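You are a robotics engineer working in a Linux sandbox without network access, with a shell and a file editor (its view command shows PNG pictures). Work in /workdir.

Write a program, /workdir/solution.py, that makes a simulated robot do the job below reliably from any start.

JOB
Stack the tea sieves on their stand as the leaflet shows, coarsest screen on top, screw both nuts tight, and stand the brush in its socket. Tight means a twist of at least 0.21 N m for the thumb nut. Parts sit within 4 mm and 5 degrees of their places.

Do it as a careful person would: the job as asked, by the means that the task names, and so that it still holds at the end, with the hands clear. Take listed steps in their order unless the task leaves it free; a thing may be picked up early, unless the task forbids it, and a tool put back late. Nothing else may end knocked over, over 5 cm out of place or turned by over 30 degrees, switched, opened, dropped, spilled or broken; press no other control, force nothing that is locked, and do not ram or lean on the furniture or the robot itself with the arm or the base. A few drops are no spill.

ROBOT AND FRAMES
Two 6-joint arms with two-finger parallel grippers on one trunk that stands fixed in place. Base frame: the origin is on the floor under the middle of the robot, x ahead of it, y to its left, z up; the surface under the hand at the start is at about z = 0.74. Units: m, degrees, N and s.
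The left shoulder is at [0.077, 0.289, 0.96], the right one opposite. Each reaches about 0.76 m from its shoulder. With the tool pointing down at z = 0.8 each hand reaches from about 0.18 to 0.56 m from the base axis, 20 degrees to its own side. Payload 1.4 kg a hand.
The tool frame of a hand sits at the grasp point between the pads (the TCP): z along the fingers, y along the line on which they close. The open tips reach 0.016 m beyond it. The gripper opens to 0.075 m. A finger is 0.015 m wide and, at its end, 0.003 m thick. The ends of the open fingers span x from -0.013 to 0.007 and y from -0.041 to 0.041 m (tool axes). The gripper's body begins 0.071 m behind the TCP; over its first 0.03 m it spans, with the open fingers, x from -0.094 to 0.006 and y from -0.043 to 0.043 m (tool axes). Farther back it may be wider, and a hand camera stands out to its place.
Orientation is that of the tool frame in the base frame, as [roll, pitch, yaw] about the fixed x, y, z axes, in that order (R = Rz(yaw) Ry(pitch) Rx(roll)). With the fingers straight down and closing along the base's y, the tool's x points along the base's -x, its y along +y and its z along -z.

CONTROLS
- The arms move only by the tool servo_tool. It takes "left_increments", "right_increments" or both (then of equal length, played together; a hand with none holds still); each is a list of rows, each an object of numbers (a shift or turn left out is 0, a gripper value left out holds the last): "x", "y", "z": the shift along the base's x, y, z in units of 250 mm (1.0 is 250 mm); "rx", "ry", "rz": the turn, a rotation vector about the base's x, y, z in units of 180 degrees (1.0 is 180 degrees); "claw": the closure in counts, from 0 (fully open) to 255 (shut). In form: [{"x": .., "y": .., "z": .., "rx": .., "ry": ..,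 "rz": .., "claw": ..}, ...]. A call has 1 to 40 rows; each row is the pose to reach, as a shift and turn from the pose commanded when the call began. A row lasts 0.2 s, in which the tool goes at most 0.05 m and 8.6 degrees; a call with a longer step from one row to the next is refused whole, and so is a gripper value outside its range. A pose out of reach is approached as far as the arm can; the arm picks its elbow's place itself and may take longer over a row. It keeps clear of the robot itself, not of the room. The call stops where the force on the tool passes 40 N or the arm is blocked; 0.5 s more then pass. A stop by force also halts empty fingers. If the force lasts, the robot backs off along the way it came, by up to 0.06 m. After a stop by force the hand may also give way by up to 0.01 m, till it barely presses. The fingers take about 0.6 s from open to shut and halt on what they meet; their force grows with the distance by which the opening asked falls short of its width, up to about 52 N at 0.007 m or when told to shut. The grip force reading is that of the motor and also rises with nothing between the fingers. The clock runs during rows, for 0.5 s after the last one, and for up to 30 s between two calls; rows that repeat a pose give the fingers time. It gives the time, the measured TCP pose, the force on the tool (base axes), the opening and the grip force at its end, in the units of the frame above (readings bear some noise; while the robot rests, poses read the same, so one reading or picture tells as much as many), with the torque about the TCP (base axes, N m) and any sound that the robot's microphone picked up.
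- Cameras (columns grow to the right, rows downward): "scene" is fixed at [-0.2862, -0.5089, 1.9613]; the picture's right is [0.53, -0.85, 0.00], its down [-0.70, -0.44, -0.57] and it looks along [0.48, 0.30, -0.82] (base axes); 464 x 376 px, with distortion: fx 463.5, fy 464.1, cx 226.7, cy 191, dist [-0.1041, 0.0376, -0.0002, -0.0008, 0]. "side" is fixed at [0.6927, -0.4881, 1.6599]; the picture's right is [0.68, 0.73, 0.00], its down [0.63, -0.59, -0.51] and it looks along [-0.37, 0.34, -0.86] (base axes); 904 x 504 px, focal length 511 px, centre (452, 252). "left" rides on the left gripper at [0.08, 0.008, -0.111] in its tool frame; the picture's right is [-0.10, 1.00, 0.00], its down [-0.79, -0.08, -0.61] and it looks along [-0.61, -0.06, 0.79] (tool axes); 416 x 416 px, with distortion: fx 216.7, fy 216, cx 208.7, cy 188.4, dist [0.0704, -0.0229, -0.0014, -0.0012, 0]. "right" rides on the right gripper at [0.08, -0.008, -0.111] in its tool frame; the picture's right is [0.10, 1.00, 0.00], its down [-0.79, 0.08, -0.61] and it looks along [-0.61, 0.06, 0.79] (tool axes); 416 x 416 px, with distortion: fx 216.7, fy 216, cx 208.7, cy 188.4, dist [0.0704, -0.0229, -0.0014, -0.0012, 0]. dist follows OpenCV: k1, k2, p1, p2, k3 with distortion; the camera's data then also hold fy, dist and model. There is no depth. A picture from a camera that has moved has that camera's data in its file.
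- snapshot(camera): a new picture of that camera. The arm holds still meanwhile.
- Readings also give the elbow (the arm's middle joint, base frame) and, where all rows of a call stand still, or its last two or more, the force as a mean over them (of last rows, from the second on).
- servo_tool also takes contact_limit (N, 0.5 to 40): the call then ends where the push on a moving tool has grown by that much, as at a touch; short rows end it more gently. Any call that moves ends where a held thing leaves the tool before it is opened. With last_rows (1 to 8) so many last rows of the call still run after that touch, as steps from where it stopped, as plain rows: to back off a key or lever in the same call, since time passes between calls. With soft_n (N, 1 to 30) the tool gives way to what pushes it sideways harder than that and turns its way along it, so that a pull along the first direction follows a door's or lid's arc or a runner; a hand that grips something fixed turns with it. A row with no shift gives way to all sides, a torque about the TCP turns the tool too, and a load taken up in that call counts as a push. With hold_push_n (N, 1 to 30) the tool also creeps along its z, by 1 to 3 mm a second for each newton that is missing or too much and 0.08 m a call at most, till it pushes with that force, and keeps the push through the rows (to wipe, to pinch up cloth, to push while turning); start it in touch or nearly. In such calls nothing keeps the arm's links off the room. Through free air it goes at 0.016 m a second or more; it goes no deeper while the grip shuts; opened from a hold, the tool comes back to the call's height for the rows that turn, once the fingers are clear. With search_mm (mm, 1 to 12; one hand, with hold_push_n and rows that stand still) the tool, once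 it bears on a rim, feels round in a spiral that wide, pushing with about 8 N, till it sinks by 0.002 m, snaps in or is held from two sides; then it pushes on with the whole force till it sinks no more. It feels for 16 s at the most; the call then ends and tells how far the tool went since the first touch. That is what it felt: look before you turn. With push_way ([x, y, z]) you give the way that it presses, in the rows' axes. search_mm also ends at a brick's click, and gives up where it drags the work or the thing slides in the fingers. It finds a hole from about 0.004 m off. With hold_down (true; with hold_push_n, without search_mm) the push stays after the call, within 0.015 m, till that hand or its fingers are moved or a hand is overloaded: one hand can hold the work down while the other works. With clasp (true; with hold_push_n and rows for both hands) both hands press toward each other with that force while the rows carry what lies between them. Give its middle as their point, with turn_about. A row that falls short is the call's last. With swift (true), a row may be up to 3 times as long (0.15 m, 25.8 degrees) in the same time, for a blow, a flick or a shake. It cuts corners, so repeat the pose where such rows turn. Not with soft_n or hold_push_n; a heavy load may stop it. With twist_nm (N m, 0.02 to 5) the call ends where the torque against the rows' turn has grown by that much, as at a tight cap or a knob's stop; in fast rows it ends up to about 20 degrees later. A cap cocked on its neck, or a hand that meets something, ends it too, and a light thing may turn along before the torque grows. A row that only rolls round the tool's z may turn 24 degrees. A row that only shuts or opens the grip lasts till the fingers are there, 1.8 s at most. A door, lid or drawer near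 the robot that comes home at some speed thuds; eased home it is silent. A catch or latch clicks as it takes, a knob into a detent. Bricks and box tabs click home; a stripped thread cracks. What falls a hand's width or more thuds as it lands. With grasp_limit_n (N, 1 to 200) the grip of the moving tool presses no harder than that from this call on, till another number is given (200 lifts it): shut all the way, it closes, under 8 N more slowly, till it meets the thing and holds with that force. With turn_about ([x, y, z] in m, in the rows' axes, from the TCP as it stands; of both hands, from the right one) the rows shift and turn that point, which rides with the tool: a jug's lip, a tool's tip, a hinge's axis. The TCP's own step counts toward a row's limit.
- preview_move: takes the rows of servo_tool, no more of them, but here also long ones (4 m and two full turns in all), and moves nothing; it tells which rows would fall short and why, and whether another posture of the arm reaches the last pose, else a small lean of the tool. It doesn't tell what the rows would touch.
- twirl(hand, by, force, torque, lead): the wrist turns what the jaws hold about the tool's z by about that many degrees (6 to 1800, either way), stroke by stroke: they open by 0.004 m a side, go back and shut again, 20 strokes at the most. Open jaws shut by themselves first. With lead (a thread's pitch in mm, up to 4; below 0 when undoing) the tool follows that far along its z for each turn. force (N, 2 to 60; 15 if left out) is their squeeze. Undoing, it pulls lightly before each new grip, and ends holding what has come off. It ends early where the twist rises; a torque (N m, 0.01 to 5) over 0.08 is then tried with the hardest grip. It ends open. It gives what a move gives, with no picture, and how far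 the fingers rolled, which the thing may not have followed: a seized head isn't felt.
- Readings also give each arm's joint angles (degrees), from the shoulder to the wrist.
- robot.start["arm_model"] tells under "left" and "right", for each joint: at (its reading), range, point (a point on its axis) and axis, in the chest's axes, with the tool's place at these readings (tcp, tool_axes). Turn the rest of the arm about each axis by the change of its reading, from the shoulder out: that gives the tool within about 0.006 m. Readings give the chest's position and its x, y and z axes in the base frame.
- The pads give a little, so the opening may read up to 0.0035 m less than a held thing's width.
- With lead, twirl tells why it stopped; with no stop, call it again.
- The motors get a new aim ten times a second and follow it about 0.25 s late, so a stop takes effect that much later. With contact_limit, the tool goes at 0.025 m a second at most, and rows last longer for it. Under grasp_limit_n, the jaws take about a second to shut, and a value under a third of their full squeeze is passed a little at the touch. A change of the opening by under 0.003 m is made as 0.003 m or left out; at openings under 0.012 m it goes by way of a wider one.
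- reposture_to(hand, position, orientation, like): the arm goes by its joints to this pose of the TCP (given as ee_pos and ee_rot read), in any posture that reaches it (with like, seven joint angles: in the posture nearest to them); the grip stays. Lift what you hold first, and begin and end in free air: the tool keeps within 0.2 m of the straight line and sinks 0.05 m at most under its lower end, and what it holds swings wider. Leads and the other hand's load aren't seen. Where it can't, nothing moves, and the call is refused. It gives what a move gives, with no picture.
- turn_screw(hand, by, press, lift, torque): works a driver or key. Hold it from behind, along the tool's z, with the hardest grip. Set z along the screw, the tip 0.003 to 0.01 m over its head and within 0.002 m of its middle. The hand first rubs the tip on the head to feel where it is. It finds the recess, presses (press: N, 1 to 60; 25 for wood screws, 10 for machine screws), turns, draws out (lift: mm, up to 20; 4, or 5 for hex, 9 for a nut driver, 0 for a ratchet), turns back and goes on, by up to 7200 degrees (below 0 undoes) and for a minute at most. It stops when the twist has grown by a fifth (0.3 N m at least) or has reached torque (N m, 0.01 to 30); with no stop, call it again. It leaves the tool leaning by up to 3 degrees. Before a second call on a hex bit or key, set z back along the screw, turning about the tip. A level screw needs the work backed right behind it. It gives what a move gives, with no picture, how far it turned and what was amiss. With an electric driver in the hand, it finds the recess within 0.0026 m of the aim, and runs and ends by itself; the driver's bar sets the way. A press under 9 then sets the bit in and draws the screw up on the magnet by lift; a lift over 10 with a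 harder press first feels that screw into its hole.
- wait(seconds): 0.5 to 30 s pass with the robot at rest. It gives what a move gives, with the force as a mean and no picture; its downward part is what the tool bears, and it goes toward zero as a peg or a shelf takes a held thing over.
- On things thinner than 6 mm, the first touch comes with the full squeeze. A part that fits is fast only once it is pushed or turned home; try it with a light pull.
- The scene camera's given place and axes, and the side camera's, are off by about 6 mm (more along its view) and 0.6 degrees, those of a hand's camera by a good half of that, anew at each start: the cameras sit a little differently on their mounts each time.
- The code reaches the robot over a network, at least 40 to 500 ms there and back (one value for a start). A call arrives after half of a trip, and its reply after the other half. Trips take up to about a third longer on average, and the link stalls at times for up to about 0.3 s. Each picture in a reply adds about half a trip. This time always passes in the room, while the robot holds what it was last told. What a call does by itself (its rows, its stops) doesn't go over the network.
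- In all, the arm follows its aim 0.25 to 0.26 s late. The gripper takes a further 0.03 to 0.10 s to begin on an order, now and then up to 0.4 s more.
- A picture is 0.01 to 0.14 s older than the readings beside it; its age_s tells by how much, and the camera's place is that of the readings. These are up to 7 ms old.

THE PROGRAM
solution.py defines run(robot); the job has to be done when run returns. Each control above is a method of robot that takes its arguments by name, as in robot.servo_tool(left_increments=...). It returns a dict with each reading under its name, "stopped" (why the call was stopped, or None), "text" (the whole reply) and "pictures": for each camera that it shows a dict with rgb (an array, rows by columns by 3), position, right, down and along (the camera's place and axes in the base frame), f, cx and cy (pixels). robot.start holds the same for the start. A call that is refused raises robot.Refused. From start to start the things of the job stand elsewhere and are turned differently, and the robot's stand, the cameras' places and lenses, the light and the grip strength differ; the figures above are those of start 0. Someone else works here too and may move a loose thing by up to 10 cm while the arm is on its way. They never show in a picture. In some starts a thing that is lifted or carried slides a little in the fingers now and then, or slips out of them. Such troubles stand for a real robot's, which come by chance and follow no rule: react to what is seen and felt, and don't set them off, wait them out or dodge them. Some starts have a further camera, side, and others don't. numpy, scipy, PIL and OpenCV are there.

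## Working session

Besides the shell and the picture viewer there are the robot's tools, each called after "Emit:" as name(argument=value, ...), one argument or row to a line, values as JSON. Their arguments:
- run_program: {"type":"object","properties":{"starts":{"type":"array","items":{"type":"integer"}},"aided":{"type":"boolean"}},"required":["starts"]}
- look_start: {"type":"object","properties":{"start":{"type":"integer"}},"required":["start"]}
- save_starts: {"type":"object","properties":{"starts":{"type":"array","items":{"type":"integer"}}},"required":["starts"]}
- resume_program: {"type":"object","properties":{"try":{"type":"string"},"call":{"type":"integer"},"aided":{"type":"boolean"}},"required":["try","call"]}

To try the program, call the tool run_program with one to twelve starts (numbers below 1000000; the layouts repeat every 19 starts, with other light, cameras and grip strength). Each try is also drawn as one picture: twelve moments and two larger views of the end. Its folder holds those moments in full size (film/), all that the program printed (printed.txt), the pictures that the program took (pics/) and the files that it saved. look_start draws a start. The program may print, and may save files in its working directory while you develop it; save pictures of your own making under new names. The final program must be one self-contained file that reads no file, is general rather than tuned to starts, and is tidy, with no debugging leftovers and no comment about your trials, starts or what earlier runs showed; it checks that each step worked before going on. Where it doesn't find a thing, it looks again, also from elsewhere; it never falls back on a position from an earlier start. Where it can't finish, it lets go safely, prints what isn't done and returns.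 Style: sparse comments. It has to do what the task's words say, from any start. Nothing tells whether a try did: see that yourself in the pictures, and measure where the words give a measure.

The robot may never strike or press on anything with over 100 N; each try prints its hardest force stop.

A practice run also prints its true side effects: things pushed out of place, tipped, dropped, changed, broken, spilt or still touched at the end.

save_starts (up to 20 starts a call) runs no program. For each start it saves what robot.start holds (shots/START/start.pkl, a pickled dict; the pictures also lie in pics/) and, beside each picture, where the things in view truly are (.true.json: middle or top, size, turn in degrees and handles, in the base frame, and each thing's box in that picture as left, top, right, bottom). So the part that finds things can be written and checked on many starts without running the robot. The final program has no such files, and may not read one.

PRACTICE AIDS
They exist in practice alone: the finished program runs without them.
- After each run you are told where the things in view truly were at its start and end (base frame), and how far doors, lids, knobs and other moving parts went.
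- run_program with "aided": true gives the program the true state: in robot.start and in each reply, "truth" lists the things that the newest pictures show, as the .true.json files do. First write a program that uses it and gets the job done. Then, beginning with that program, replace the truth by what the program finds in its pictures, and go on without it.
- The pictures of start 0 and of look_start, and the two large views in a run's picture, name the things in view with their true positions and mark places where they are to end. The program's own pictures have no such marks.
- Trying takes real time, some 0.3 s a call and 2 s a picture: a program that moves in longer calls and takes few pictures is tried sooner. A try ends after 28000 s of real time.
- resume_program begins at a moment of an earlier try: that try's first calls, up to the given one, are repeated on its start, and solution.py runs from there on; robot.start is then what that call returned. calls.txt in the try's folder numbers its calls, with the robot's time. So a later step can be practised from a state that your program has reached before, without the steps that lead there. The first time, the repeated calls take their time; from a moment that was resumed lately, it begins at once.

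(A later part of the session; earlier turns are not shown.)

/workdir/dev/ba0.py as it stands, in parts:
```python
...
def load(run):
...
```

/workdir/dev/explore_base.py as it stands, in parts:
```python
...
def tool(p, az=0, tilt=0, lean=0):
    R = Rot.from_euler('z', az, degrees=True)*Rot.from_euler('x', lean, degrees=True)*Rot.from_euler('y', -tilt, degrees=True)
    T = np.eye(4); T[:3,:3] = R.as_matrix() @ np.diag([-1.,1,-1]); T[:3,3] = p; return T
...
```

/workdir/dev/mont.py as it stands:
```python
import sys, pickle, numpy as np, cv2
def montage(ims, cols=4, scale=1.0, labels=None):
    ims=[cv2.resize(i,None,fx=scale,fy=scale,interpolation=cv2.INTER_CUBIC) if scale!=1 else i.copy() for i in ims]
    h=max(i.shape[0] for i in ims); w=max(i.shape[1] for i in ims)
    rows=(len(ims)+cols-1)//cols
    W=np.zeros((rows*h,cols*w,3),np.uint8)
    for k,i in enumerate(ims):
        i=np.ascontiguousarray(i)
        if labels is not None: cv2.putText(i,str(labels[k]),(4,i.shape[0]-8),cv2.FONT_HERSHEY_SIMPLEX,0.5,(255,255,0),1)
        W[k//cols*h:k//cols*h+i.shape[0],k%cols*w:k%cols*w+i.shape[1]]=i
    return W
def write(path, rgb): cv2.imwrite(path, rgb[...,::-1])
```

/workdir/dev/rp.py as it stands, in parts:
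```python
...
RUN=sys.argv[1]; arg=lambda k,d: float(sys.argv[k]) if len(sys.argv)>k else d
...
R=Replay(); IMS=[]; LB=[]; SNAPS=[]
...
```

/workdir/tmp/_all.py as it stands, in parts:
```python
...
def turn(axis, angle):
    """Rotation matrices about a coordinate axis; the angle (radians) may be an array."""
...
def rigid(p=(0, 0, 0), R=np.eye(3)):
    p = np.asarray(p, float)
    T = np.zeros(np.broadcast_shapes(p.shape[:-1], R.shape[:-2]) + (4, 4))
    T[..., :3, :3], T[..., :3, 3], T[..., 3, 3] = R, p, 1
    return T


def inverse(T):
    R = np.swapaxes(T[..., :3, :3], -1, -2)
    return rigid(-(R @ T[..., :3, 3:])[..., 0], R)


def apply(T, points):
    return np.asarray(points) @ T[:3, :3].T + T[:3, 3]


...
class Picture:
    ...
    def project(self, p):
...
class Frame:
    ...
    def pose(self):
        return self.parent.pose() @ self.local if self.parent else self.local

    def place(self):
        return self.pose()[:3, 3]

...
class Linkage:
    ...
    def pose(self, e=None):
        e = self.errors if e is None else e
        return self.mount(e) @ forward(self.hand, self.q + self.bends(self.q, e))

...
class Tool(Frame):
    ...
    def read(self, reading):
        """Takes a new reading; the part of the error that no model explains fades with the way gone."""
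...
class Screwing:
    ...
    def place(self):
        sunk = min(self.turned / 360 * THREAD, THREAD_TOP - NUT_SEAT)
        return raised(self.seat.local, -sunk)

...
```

```bash
cd /workdir; grep -n -E "wring|stroke" runs/018_start28/printed.txt | sed -n '55,85p' | cut -c1-130; python - <<'E'
import pickle,collections
for s in (19,21,22,24,28,30,35):
    LOG,M=pickle.load(open(f'/workdir/runs/018_start{s}/log.pkl','rb'))
    keys=collections.Counter(k for e in LOG for k in e[2])
    print(s,{k:v for k,v in keys.items() if not k.startswith(('left','right','chest'))})
print(LOG[395][2]['text'][:1500]); print([t for t in LOG[395][2]['truth'] if 'nut' in t['name'] or 'stand' in t['name'] or 'clamp' in t['name']])
E
```

```text
154:      @421 wring 2018 M 0.04 b 69 [-0.1  1.1 -1.8] 0.029 0.41! ('T', 529, 18, 904, -88.0, 0) 
155:      @422 wring 2024 M 0.09 b 63 [-0.4  1.  -2. ] 0.029 0.41! ('T', 529, 18, 904, -94.0, 0) 
156:      @423 wring 2030 M 0.10 b 57 [ 0.   2.2 -2.1] 0.029 0.41! ('T', 529, 18, 904, -100.0, 0) 
157:      @427 stroke 2030 M 0.28 b 1 [-0.   1.7 -2.3] 0.0288 0.44! ('T', 529, 18, 904, 139.0, 0) 
158:      @432 wring 2155 M 0.12 b 75 [ 0.1  1.2 -2.7] 0.029 0.39! ('T', 529, 18, 904, 134.0, 0) 
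159:      @433 wring 2161 M 0.21 b 70 [ 0.4  1.8 -2.9] 0.029 0.39! ('T', 529, 18, 904, 129.0, 0) 
160:      @434 wring 2164 M 0.30 b 67 [ 0.5  1.8 -2.8] 0.029 0.39! ('T', 529, 18, 904, 126.0, 0) 
161:      @435 wring 2167 M 0.48 b 64 [ 0.6  2.  -2.6] 0.029 0.39! ('T', 529, 18, 904, 124.0, 0) 
162:      @436 wring 2170 M 0.11 b 60 [ 0.3  1.4 -3.1] 0.029 0.39! ('T', 529, 18, 904, 120.0, 0) 
163:      @443 wring 2173 M 0.08 b 78 [ 0.6  1.1 -2.9] 0.0283 0.44! ('T', 529, 18, 904, 118.0, 0) 
164:      @444 wring 2176 M 0.08 b 75 [ 0.5  0.8 -3. ] 0.0283 0.44! ('T', 529, 18, 904, 116.0, 0) 
165:      @445 wring 2179 M 0.19 b 72 [ 0.3  0.8 -2.9] 0.0283 0.44! ('T', 529, 18, 904, 112.0, 0) 
166:      @446 wring 2182 M 0.19 b 69 [ 1.1  1.4 -3.3] 0.0283 0.44! ('T', 529, 18, 904, 110.0, 0) 
167:      @447 wring 2185 M 0.19 b 66 [ 1.   1.3 -3.1] 0.0283 0.44! ('T', 529, 18, 904, 107.0, 0) 
168:      @448 wring 2188 M 0.18 b 63 [ 0.9  1.1 -2.9] 0.0283 0.44! ('T', 529, 18, 904, 104.0, 0) 
169:      @449 wring 2191 M 0.11 b 61 [ 1.   1.1 -3. ] 0.0283 0.44! ('T', 529, 18, 904, 101.0, 0) 
170:      @450 wring 2194 M 0.22 b 57 [ 0.7  1.3 -3. ] 0.0283 0.44! ('T', 529, 18, 904, 98.0, 0) 
171:      @451 wring 2197 M 0.20 b 54 [ 0.1  0.  -3.2] 0.0283 0.44! ('T', 529, 18, 904, 95.0, 0) 
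172:      @452 wring 2200 M 0.35 b 51 [ 0.4  1.1 -3.1] 0.0283 0.44! ('T', 529, 18, 904, 92.0, 0) 
173:      @453 wring 2203 M 0.23 b 49 [ 0.5  1.1 -2.9] 0.0283 0.44! ('T', 529, 18, 904, 90.0, 0) 
174:      @454 wring 2206 M 0.24 b 46 [ 0.5  1.2 -2.8] 0.0283 0.44! ('T', 529, 18, 904, 87.0, 0) 
175:      @455 wring 2209 M 0.15 b 43 [ 0.3  1.1 -2.8] 0.0283 0.44! ('T', 529, 18, 904, 84.0, 0) 
176:      @461 wring 2212 M 0.27 b 79 [ 1.2  2.1 -2.8] 0.0288 0.41! ('T', 529, 18, 904, 84.0, 0) 
177:      @462 wring 2215 M 0.22 b 76 [ 0.6  1.1 -3.1] 0.0288 0.41! ('T', 529, 18, 904, 81.0, 0) 
178:      @463 wring 2218 M 0.25 b 73 [ 1.3  1.1 -2.9] 0.0286 0.41! ('T', 529, 18, 904, 81.0, 0) 
179:      @464 wring 2221 M 0.22 b 70 [ 1.7  1.3 -3.3] 0.0283 0.41! ('T', 529, 18, 904, 81.0, 0) 
180:      @465 wring 2224 M 0.28 b 67 [ 1.3  0.6 -2.8] 0.0283 0.41! ('T', 529, 18, 904, 78.0, 0) 
181:      @466 wring 2227 M 0.21 b 64 [ 1.3  1.  -3. ] 0.0283 0.41! ('T', 529, 18, 904, 75.0, 0) 
182:      @467 wring 2230 M 0.31 b 61 [ 1.3  0.9 -2.9] 0.0283 0.41! ('T', 529, 18, 904, 72.0, 0) 
183:      @468 wring 2233 M 0.30 b 58 [ 1.1  1.1 -3. ] 0.0283 0.41! ('T', 529, 18, 904, 69.0, 0) 
184:      @469 wring 2236 M 0.35 b 55 [ 1.1  1.4 -2.6] 0.0283 0.41! ('T', 529, 18, 904, 67.0, 0) 
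19 {'stopped': 428, 'text': 428, 't': 324, 'truth': 428, 'pictures': 428, 'arm_model': 1, 'taken': 104, 'stopped in row 4 (right hand)': 1, 'stopped in row 16 (left hand)': 1, 'stopped in row 2 (left hand)': 1}
21 {'stopped': 465, 'text': 465, 't': 341, 'truth': 465, 'pictures': 465, 'arm_model': 1, 'taken': 124, 'stopped in row 8 (left hand)': 1, 'stopped in row 16 (left hand)': 1}
22 {'stopped': 528, 'text': 528, 't': 396, 'truth': 528, 'pictures': 528, 'arm_model': 1, 'taken': 132, 'stopped in row 4 (left hand)': 1, 'stopped in row 12 (right hand)': 1}
24 {'stopped': 529, 'text': 529, 't': 406, 'truth': 529, 'pictures': 529, 'arm_model': 1, 'taken': 123, 'stopped in row 5 (right hand)': 1, 'stopped in row 9 (left hand)': 1}
28 {'stopped': 526, 'text': 526, 't': 407, 'truth': 526, 'pictures': 526, 'arm_model': 1, 'taken': 119, 'stopped in row 4 (right hand)': 1}
30 {'stopped': 380, 'text': 380, 't': 278, 'truth': 380, 'pictures': 380, 'arm_model': 1, 'taken': 102, 'stopped in row 3 (left hand)': 2, 'stopped in row 14 (left hand)': 1, 'stopped in row 5 (left hand)': 1, 'the left forearm leant on something, up to 7 N': 3, 'the left forearm leant on something, up to 8 N': 1}
35 {'stopped': 459, 'text': 459, 't': 337, 'truth': 459, 'pictures': 459, 'arm_model': 1, 'taken': 122, 'stopped in row 4 (left hand)': 1, 'stopped in row 16 (left hand)': 1}
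t: 743.4
left_ee_pos: [0.3723, 0.0982, 0.9165]
left_ee_rot: [-177.0, 21.1, 150.5]
left_ft_force: [-0.1, -0.9, -0.5]
left_wrist_torque: [0.07, 0.13, 0.43]
left_grip_width: 0.028
left_grasp_force: 50.6
left_joint angles: [31.6, 13.3, 0.0, 104.3, 41.2, 87.8, 2.0]
left_elbow: [0.1291, 0.2579, 1.2169]
right_ee_pos: [0.2781, -0.4219, 1.0008]
right_ee_rot: [179.4, 10.1, -170.8]
right_ft_force: [0.4, -0.2, -0.4]
right_wrist_torque: [-0.03, -0.02, -0.01]
right_grip_width: 0.0333
right_grasp_force: 0.2
right_joint angles: [-27.6, -4.2, 0.0, 102.9, 73.5, 83.5, -36.4]
right_elbow: [0.0609, -0.2999, 1.2229]
left joints allow a turn about the tool's z of: [120.0, -120.0]
chest position: [0.0, 0.0001, 0.96]
chest axes: [[1.0, 0.0, 0.0], [0.0, 1.0, 0.0], [0.0, 0.0, 1.0]]
[{'name': 'sieve stand', 'centre': [0.453, 0.101, 0.825], 'size': [0.2, 0.13, 0.17], 'yaw': 3.0, 'tilt': 0, 'foot_top_z': [0.74, 0.91]}, {'name': 'clamp bar', 'centre': [0.452, 0.1, 0.891], 'size': [0.192, 0.038, 0.01], 'yaw': 3.0, 'tilt': 0, 'foot_top_z': [0.886, 0.896]}, {'name': 'thumb nut', 'centre': [0.373, 0.097, 0.904], 'size': [0.03, 0.03, 0.016], 'yaw': -17.0, 'tilt': 0, 'foot_top_z': [0.896, 0.912]}, {'name': 'thumb nut', 'centre': [0.533, 0.106, 0.904], 'size': [0.03, 0.03, 0.016], 'yaw': -37.0, 'tilt': 0, 'foot_top_z': [0.896, 0.912]}, {'name': 'clamp tray', 'centre': [0.227, 0.033, 0.752], 'size': [0.225, 0.115, 0.024], 'yaw': -88.0, 'tilt': 0, 'foot_top_z': [0.74, 0.764]}]
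```

```bash
cd /workdir; python - <<'E'
import pickle,collections,numpy as np
LOG,M=pickle.load(open(f'/workdir/runs/018_start30/log.pkl','rb'))
for k,e in enumerate(LOG):
    for key in e[2]:
        if 'leant' in key: r=e[2]; print(k,key,repr(r[key])[:200],r['left_ee_pos'],r['left_ee_rot'],r['left_joint angles'],r['left_elbow'],r['right_ee_pos'])
E
grep -E "@(25[5-9]|26[0-9]|27[0-9]|28[0-4]) " runs/018_start30/printed.txt | cut -c1-120
```

```text
372 the left forearm leant on something, up to 7 N '' [0.4381, 0.1809, 0.779] [-179.8, -16.1, -142.7] [8.3, 56.2, 0.0, 72.8, 62.3, 78.5, 44.5] [0.2969, 0.2651, 1.1069] [0.2653, -0.424, 1.0008]
373 the left forearm leant on something, up to 7 N '' [0.438, 0.1809, 0.7791] [-179.8, -16.1, -142.7] [8.3, 56.2, 0.0, 72.8, 62.3, 78.5, 44.5] [0.2969, 0.2651, 1.1069] [0.2653, -0.424, 1.0008]
374 the left forearm leant on something, up to 8 N '' [0.4379, 0.1807, 0.7797] [179.9, -16.3, -142.6] [8.3, 56.4, 0.0, 72.5, 62.8, 78.5, 44.6] [0.297, 0.2651, 1.1062] [0.2653, -0.424, 1.0008]
375 the left forearm leant on something, up to 7 N '' [0.438, 0.1812, 0.8177] [179.6, -16.5, -142.5] [8.3, 53.0, 0.0, 69.7, 69.2, 78.5, 44.5] [0.2879, 0.267, 1.1191] [0.2653, -0.424, 1.0008]
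   @255 left True [0.7 0.7 0.8] tilt 0.3 0.67 - ('T', 544, 36, 911, 97.0, 0)
@255 screw left tilt 42 12 116
      @263 stroke 0 M 0.07 b 13 [-1.   0.1 -3.9] 0.0284 0.41! ('T', 544, 36, 911, -5.0, 0) 
      @265 stroke 103 M 0.13 b 13 [-3.   1.7 -8.2] 0.029 0.41! ('T', 544, 36, 911, -108.0, 0) 
      @267 stroke 206 M 0.21 b 13 [-4.4  2.4 -9.1] 0.0283 0.41! ('T', 544, 36, 910, 147.0, 0) 
      @269 stroke 309 M 0.04 b 13 [-3.5  1.6 -6.3] 0.0288 0.41! ('T', 544, 36, 910, 45.0, 0) 
      @272 stroke 413 M 0.24 b 13 [-4.   2.2 -6.1] 0.0285 0.37! ('T', 544, 36, 910, -59.0, 0) 
      @274 stroke 516 M 0.18 b 13 [-0.8  0.2 -3.1] 0.0285 0.37! ('T', 544, 36, 909, -161.0, 0) 
      @276 stroke 619 M 0.24 b 13 [-4.3  1.9 -8.9] 0.0288 0.37! ('T', 544, 35, 909, 95.0, 0) 
      @278 stroke 723 M 0.09 b 13 [ 0.6 -0.2  0.3] 0.0283 0.37! ('T', 544, 35, 909, -7.0, 0) 
      @281 stroke 826 M 0.25 b 12 [-4.5  2.3 -9.1] 0.0289 0.49! ('T', 544, 35, 908, -111.0, 0) 
      @283 stroke 930 M 0.19 b 13 [-0.3 -0.2 -1.1] 0.0282 0.49! ('T', 544, 35, 908, 146.0, 0) 
```

View /workdir/runs/018_start30/film.png

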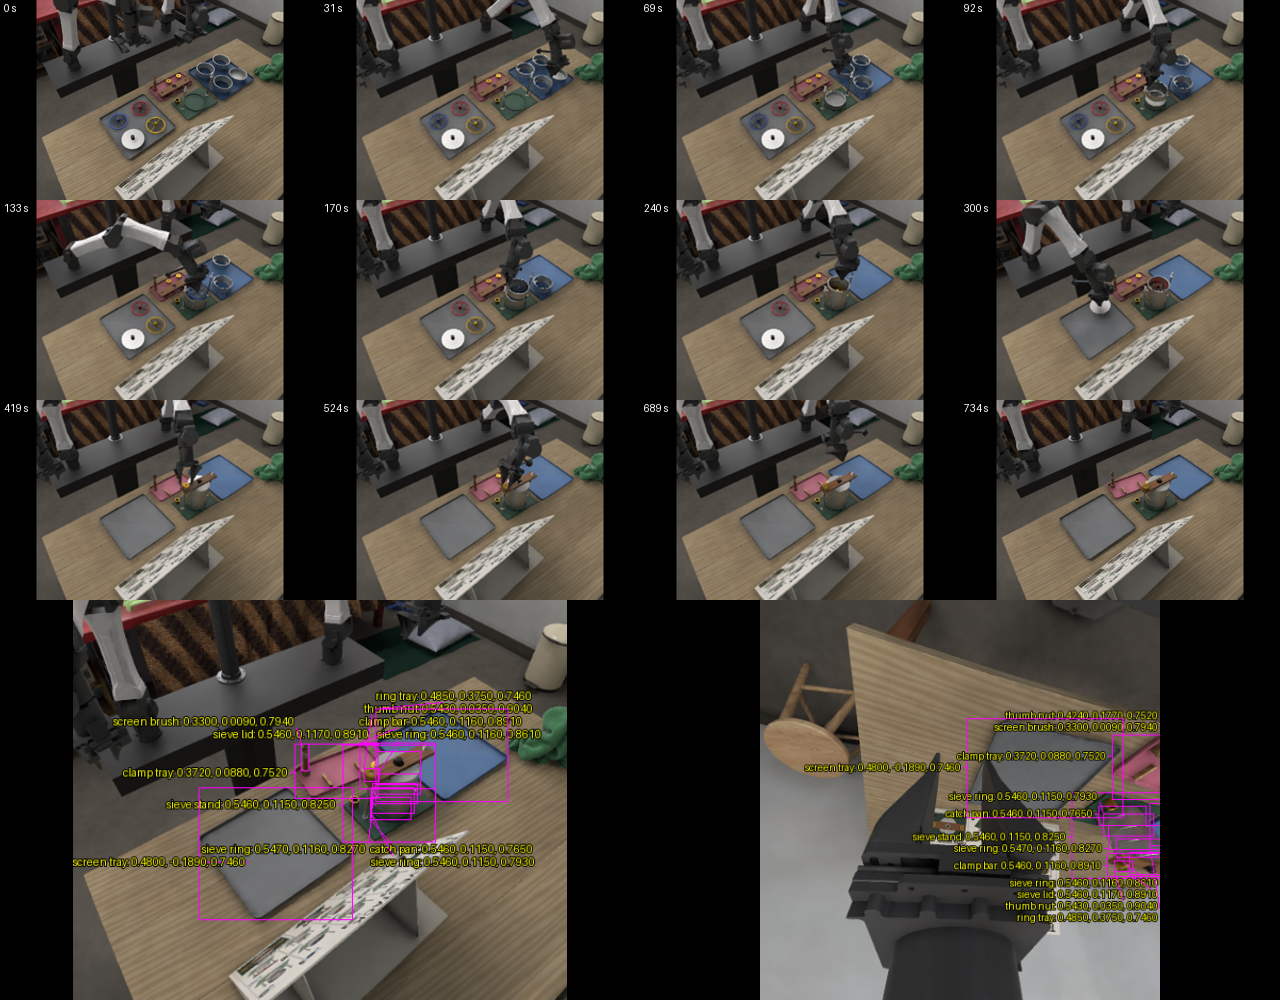

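```bash
cd /workdir; cat > dev/tr.py <<'E'
"""tr.py RUN: prints when things on the table truly moved while no hand held them (aided runs)."""
import pickle,numpy as np,sys
for run in sys.argv[1:]:
    LOG,M=pickle.load(open(f'/workdir/runs/{run}/log.pkl','rb')); print('==',run)
    known=[]; hs=[]; first=set()
    for k,(n,kw,r) in enumerate(LOG):
        if 'left_ee_pos' in r: hs=[(np.array(r[h+'_ee_pos']),r[h+'_grip_width'],r[h+'_grasp_force']) for h in ('left','right')]
        for t in r.get('truth') or []:
            if 'yaw' not in t or 'leaflet' in t['name']: continue
            c=np.array(t['centre'])
            if any(m[0]==t['name'] and np.linalg.norm(m[1]-c)<.003 for m in known): continue
            d,w,f=min((np.linalg.norm(h[0]-c),h[1],h[2]) for h in hs)
            if 'stand' in t['name']: stand=c
            if d<.08 and f>5 and 'tray' not in t['name'] and 'stand' not in t['name']: continue
            known.append((t['name'],c))
            if k>12 and ('stand' in t['name'] or np.linalg.norm((c-stand)[:2])>.095 or t.get('tilt',0)>4): print(' ',k,t['name'],np.round(c*1e3),t['yaw'],t.get('tilt'),'hand %.3f'%d)
E
python dev/tr.py 018_start{19,21,22,24,28,30,35,36}; export OMP_NUM_THREADS=1; V=1 Q=1 python dev/rp.py 018_start22 484 503 1.3 | cut -c1-260
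```

```text
== 018_start19
  305 screen brush [ 249. -127.  794.] 87.0 0 hand 0.177
  305 clamp tray [285. -44. 752.] -93.0 0 hand 0.097
== 018_start21
  199 sieve lid [424. -70. 761.] 106.0 0 hand 0.013
== 018_start22
  208 screen brush [299. -10. 794.] 89.0 0 hand 0.091
  208 thumb nut [302. 150. 752.] 89.0 0 hand 0.075
  208 thumb nut [301.  80. 752.] 89.0 0 hand 0.021
  208 clamp tray [331.  74. 752.] -91.0 0 hand 0.041
  211 screen brush [306.  -9. 794.] 89.0 0 hand 0.090
  211 clamp tray [338.  76. 752.] -91.0 0 hand 0.047
  212 screen brush [301.  -8. 795.] 88.0 1 hand 0.088
  212 clamp tray [334.  76. 752.] -92.0 0 hand 0.067
  353 thumb nut [305. 152. 752.] 88.0 0 hand 0.032
== 018_start24
== 018_start28
  316 screen brush [ 360. -152.  795.] 94.0 1 hand 0.089
  316 clamp tray [384. -65. 752.] -86.0 0 hand 0.047
== 018_start30
  40 sieve ring [415. 300. 765.] 88.0 0 hand 0.094
  186 sieve lid [ 416. -128.  761.] 110.0 0 hand 0.016
  342 thumb nut [424. 183. 752.] 169.0 180 hand 0.110
  364 screen brush [331.  13. 795.] 83.0 0 hand 0.203
  364 clamp tray [373.  93. 752.] -98.0 0 hand 0.110
  365 screen brush [330.   9. 795.] 83.0 1 hand 0.208
  365 thumb nut [424. 177. 752.] 159.0 180 hand 0.016
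  365 clamp tray [372.  88. 752.] -98.0 0 hand 0.116
== 018_start35
== 018_start36
```

View /workdir/tmp/a.png

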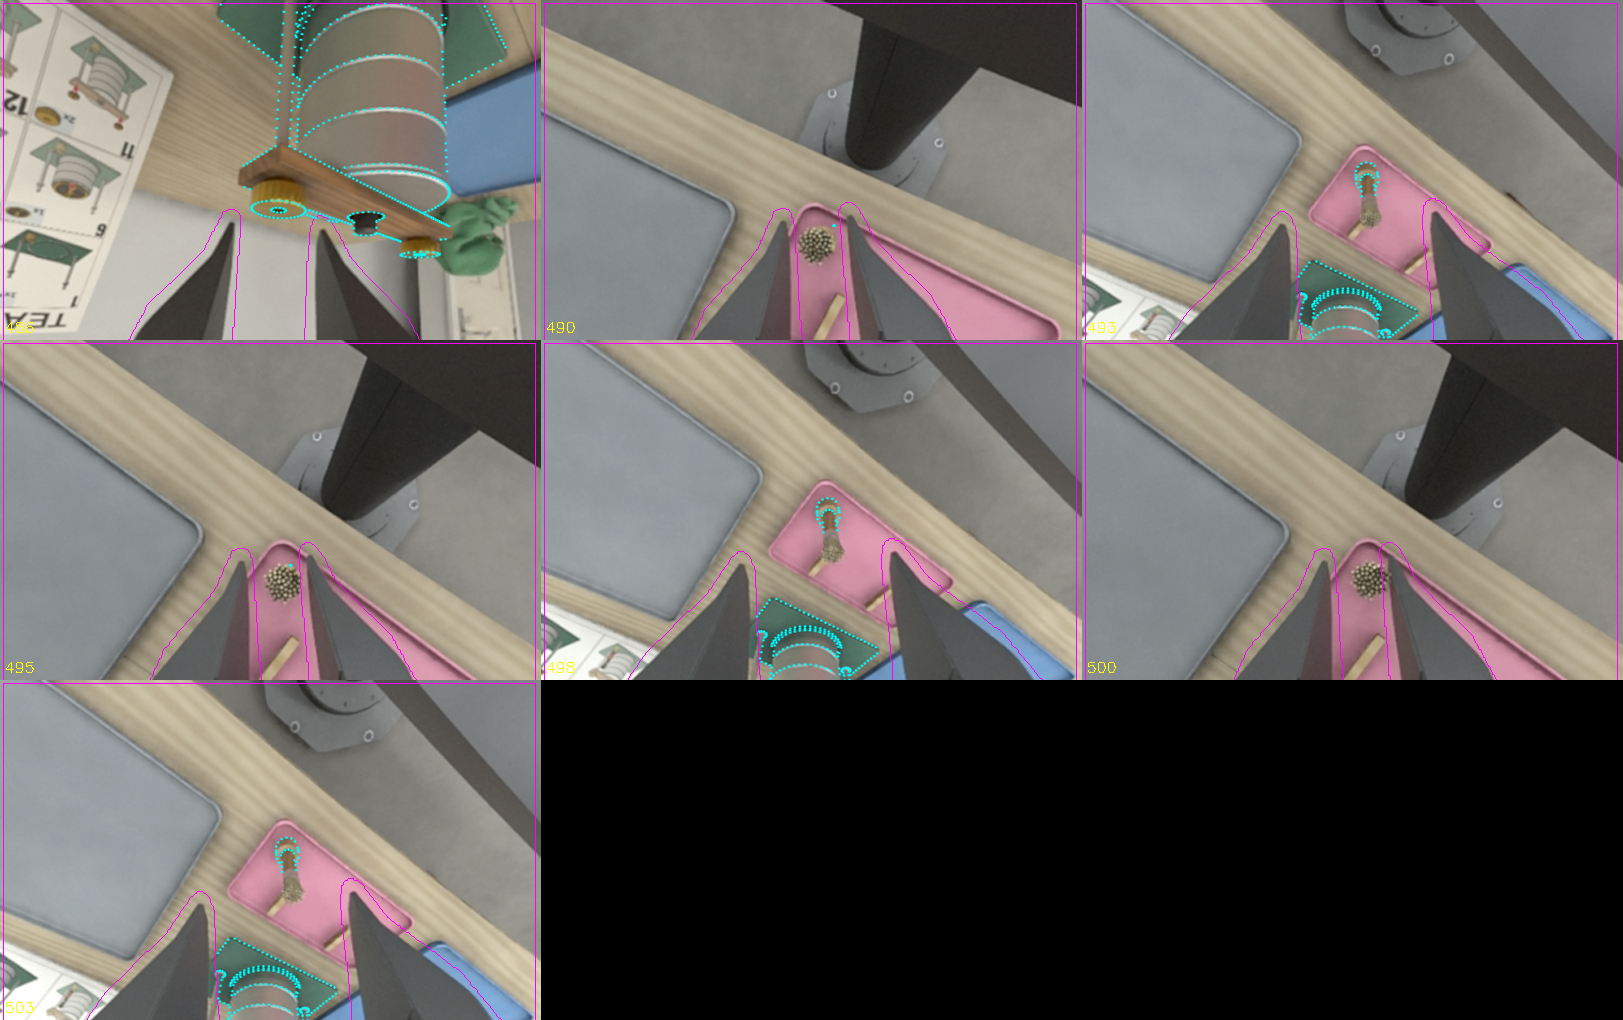

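```bash
cd /workdir; python - <<'E'
import json,glob,numpy as np
for s in range(19):
    tr={}
    for f in glob.glob(f'shots/{s}/pics/*.true.json'):
        d=json.load(open(f)); d=d if isinstance(d,list) else d['things']
        for t in d:
            if 'centre' in t: tr[(t['name'],round(t['centre'][0],2),round(t['centre'][1],2))]=t
    T=list(tr.values()); out=[]
    for tray in T:
        if 'tray' not in tray['name']: continue
        a=np.radians(tray['yaw']); R=np.array([[np.cos(a),np.sin(a)],[-np.sin(a),np.cos(a)]])
        loc=[(t['name'].split()[-1][:3],*np.round(R@(np.array(t['centre'][:2])-tray['centre'][:2])*1e3).astype(int).tolist()) for t in T if t is not tray and 'tray' not in t['name']]
        out.append(f"{tray['name'][:5]} {tray['size']} {tray['yaw']} "+str(sorted(l for l in loc if abs(l[1])<tray['size'][0]*500 and abs(l[2])<tray['size'][1]*500)))
    if s in (0,3,5,7,16,12): print(s,*sorted(out),sep='\n  ')
E
export OMP_NUM_THREADS=1; N=12 V=1 Q=1 python dev/rp.py 018_start35 400 440 1.3 | cut -c1-260
```

```text
0
  clamp [0.225, 0.115, 0.024] -92.0 [('bar', 0, 25), ('bru', 85, -31), ('nut', -75, -30), ('nut', -5, -29)]
  ring  [0.275, 0.275, 0.013] -90.0 [('pan', -66, 66), ('rin', -66, -66), ('rin', 66, -66), ('rin', 66, 66)]
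  scree [0.265, 0.265, 0.013] -91.0 [('lid', 62, 61), ('scr', -64, -62), ('scr', -63, 63), ('scr', 62, -63)]
3
  clamp [0.225, 0.115, 0.024] -91.0 [('bar', 1, 25), ('bru', 86, -32), ('nut', -74, -30), ('nut', -4, -30)]
  ring  [0.275, 0.275, 0.013] -94.0 [('pan', -66, 66), ('rin', -66, -67), ('rin', 66, 67), ('rin', 67, -66)]
  scree [0.265, 0.265, 0.013] -92.0 [('lid', 62, 62), ('scr', -63, 62), ('scr', -62, -63), ('scr', 63, -63)]
5
  clamp [0.225, 0.115, 0.024] -89.0 [('bar', 0, 25), ('bru', 85, -31), ('nut', -75, -30), ('nut', -5, -30)]
  ring  [0.275, 0.275, 0.013] -90.0 [('pan', -66, 66), ('rin', -66, -66), ('rin', 66, -66), ('rin', 66, 66)]
  scree [0.265, 0.265, 0.013] -92.0 [('lid', 61, 62), ('scr', -63, -63), ('scr', -63, 63), ('scr', 82, -63)]
7
  clamp [0.225, 0.115, 0.024] -91.0 [('bar', 0, 25), ('bru', 86, -31), ('nut', -74, -30), ('nut', -4, -30)]
  ring  [0.275, 0.275, 0.013] -90.0 [('pan', -66, 66), ('rin', -66, -66), ('rin', 66, -66), ('rin', 66, 66)]
  scree [0.265, 0.265, 0.013] -91.0 [('lid', 62, 62), ('scr', -63, 63), ('scr', -62, -63), ('scr', 63, -62)]
12
  clamp [0.225, 0.115, 0.024] -90.0 [('bar', 0, 25), ('bru', 85, -31), ('nut', -75, -30), ('nut', -5, -30)]
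  ring  [0.275, 0.275, 0.013] -92.0 [('pan', -65, 67), ('rin', -67, -65), ('rin', 65, -66), ('rin', 66, 66)]
  scree [0.265, 0.265, 0.013] -90.0 [('lid', 62, 61), ('scr', -63, -63), ('scr', -62, 63), ('scr', 63, -63)]
16
  clamp [0.225, 0.115, 0.024] -88.0 [('bar', 1, 25), ('bru', 85, -32), ('nut', -75, -29), ('nut', -5, -30)]
  ring  [0.275, 0.275, 0.013] -92.0 [('pan', -65, 66), ('rin', -66, -66), ('rin', 65, -67), ('rin', 67, 65)]
  scree [0.265, 0.265, 0.013] -88.0 [('lid', 61, 63), ('scr', -63, 63), ('scr', -62, -63), ('scr', 63, -62)]
```

View /workdir/tmp/a.png

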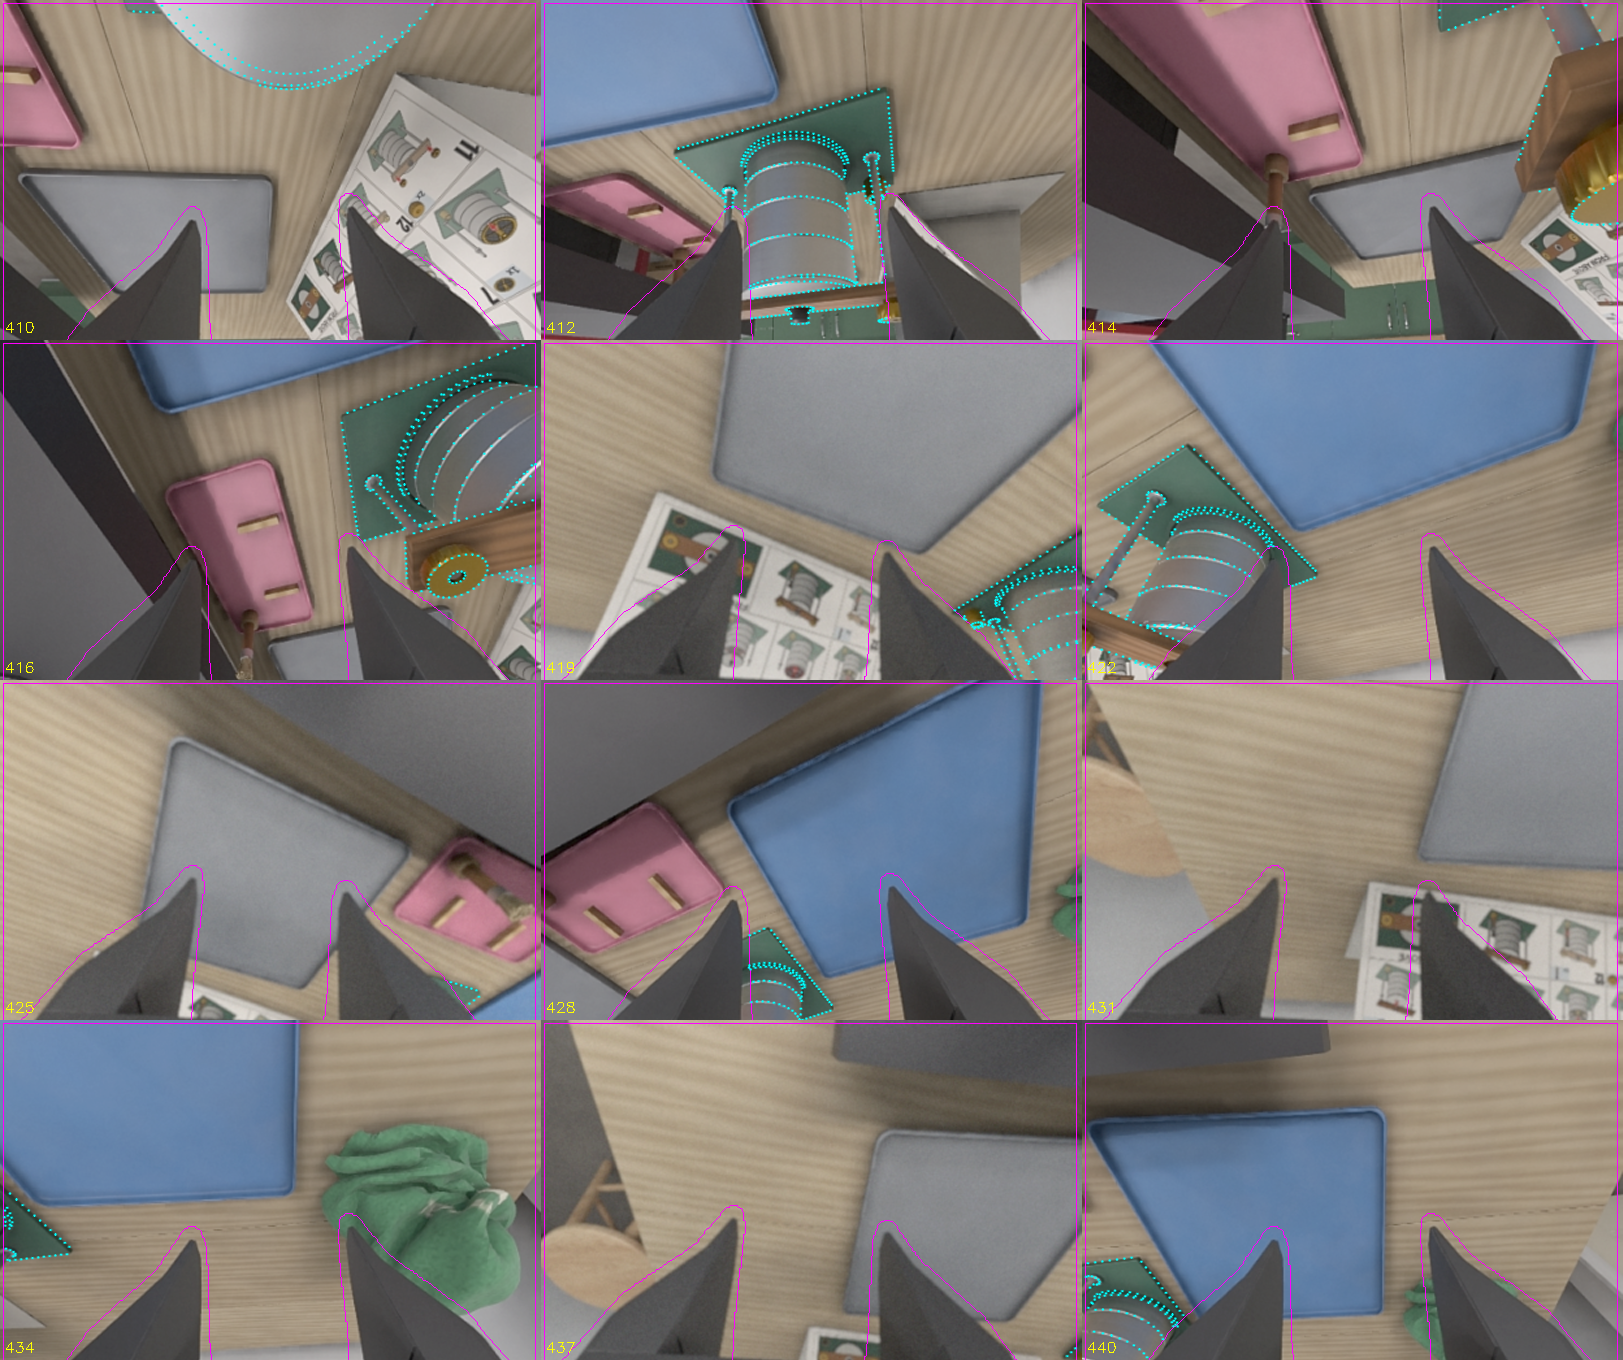

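```bash
cd /workdir; export OMP_NUM_THREADS=1; python - <<'E'
import pickle
LOG,M=pickle.load(open(f'/workdir/runs/018_start30/log.pkl','rb'))
for k in (262,263,264,265,267,278,281):
    r=LOG[k][2]; print(k,r['left_joint angles'],r['left_ee_pos'],r['left_ft_force'],r['left_grip_width'])
E
cat > tmp/h.py <<'E'
def HOOK(w,pic,k): print(k,[np.round(t.place()*1e3).tolist() for t in w.things if t.name=='nut' and t.known],file=sys.stderr)
E
HOOK=tmp/h.py NOPIC=1 Q=1 python dev/rp.py 018_start30 1 14; RAW=1 N=6 Q=1 python dev/rp.py 018_start30 328 364 2
```

```text
Traceback (most recent call last):
  File "<stdin>", line 4, in <module>
KeyError: 'left_joint angles'
2 []
4 [[366.0, 96.0, 744.0]]
6 [[362.0, 96.0, 744.0], [362.0, 96.0, 744.0]]
8 [[363.0, 97.0, 744.0], [363.0, 97.0, 744.0]]
10 [[363.0, 97.0, 744.0], [363.0, 97.0, 744.0]]
14 [[364.0, 96.0, 744.0], [364.0, 96.0, 744.0]]
```

View /workdir/tmp/a.png

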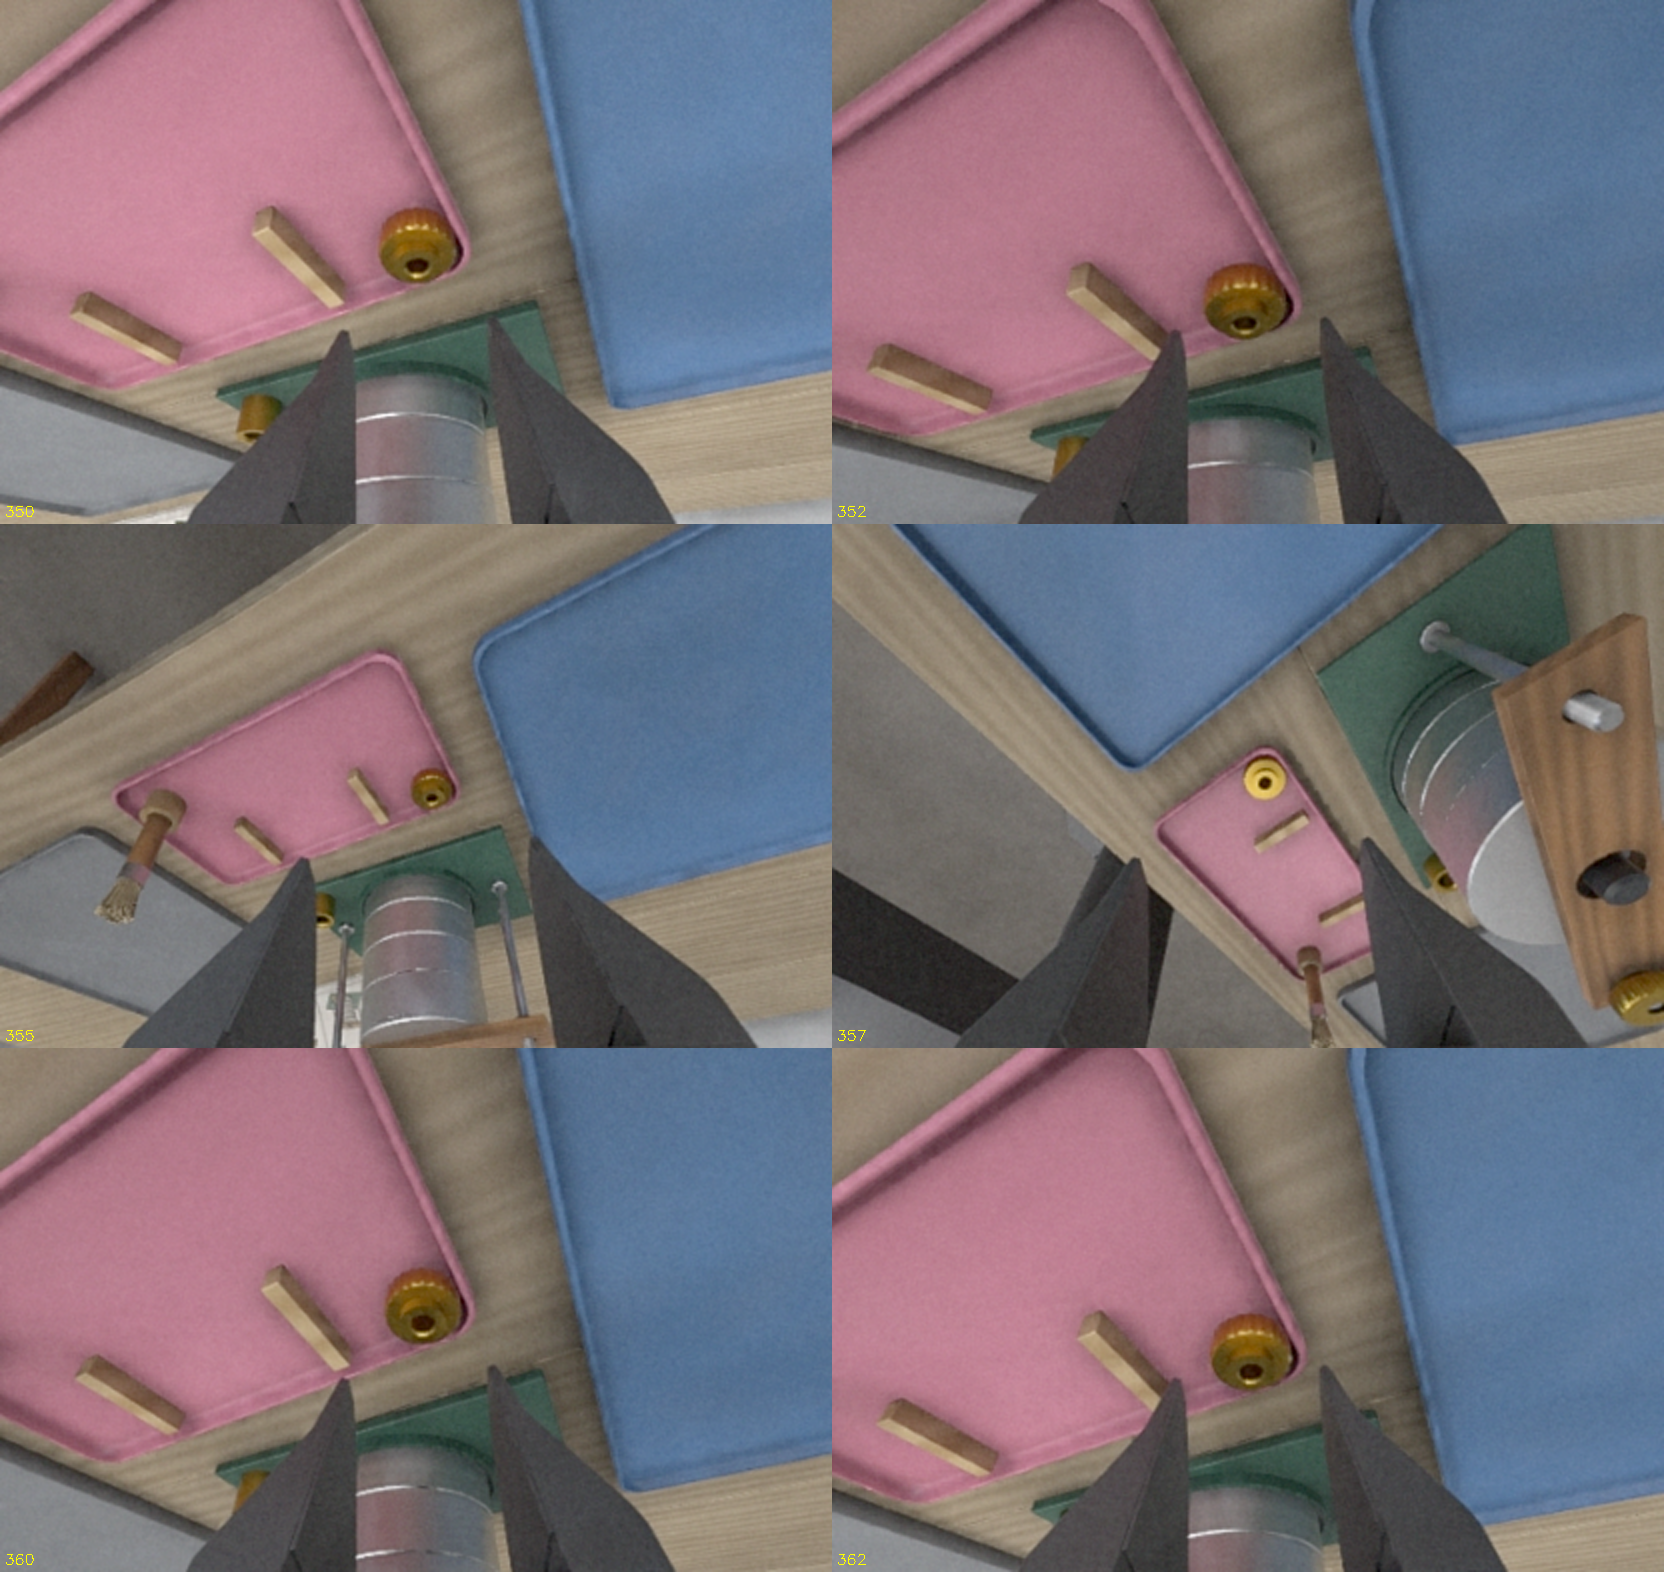

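```bash
cd /workdir; export OMP_NUM_THREADS=1; cat > tmp/h.py <<'E'
KEEP=[]
def HOOK(w,pic,k):
    shot=LOG[k][2]['pictures'][LOG[k][1]['camera']]
    tr=[t for t in LOG[k][2].get('truth',[]) if 'yaw' in t]
    off=[w.stand.place()[:2]-t['centre'][:2] for e in LOG[:k] for t in e[2].get('truth',[]) if 'stand' in t['name']][-1]
    KEEP.append((k,shot,pic.tool.camera.pose(),pic.clear.copy(),tr,off))
def DONE(): pickle.dump(KEEP,open(f'/workdir/tmp/keep_{RUN}.pkl','wb'))
E
for s in 19 21 22 24; do HOOK=tmp/h.py NOPIC=1 Q=1 python dev/rp.py 018_start$s 1 & if [ $s = 21 ]; then wait; fi; done; wait; for s in 28 30 35 36; do HOOK=tmp/h.py NOPIC=1 Q=1 python dev/rp.py 018_start$s 1 & if [ $s = 30 ]; then wait; fi; done; wait; ls -la tmp/keep*
```

```text
-rw-r--r-- 1 agent agent 72304405 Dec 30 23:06 tmp/keep_018_start19.pkl
-rw-r--r-- 1 agent agent 86209022 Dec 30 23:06 tmp/keep_018_start21.pkl
-rw-r--r-- 1 agent agent 91770814 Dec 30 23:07 tmp/keep_018_start22.pkl
-rw-r--r-- 1 agent agent 85513817 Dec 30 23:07 tmp/keep_018_start24.pkl
-rw-r--r-- 1 agent agent 82733201 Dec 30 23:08 tmp/keep_018_start28.pkl
-rw-r--r-- 1 agent agent 70913936 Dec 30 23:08 tmp/keep_018_start30.pkl
-rw-r--r-- 1 agent agent 84818240 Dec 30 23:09 tmp/keep_018_start35.pkl
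-rw-r--r-- 1 agent agent 53526907 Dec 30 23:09 tmp/keep_018_start36.pkl
```

```bash
cd /workdir; export OMP_NUM_THREADS=1; cat > tmp/o1.py <<'E'
exec(open('/workdir/dev/lib.py').read())
K=pickle.load(open('tmp/keep_018_start30.pkl','rb'))+pickle.load(open('tmp/keep_018_start19.pkl','rb'))
ims=[];lb=[]
def ortho(shot,cam,T,z,a,b,s=4000):
    pic=Picture(shot); x,y=np.meshgrid(np.arange(-a,a,1/s),np.arange(-b,b,1/s))
    p=apply(inverse(cam)@T,np.c_[x.ravel(),-y.ravel(),0*x.ravel()+z]); uv=pic.project(p).reshape(*x.shape,2).astype(np.float32)
    im=cv2.remap((255*(shot['rgb']/255)**.7).astype(np.uint8),uv,None,cv2.INTER_CUBIC)
    for g in np.arange(-.12,.121,.01):
        for h in np.arange(-.07,.071,.01): cv2.circle(im,(int((g+a)*s),int((b-h)*s)),2 if abs(g)<1e-6 or abs(h)<1e-6 else 1,(0,255,255),-1)
    return im
for k,shot,cam,clear,tr,off in K[:102]:
    t=[t for t in tr if t['name']=='clamp tray']
    if t and k in (331,350,355,357):
        t=t[0]; T=rigid([*(t['centre'][:2]+off),.74],turn(2,np.radians(t['yaw'])))
        ims.append(ortho(shot,cam,T,.013,.125,.075,3300)); lb.append(f"{k} eye {np.round(apply(inverse(T),cam[:3,3])*1e3)}")
write('tmp/a.png',montage(ims,2,1,lb))
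E
python tmp/o1.py
```

```text
(no output)
```

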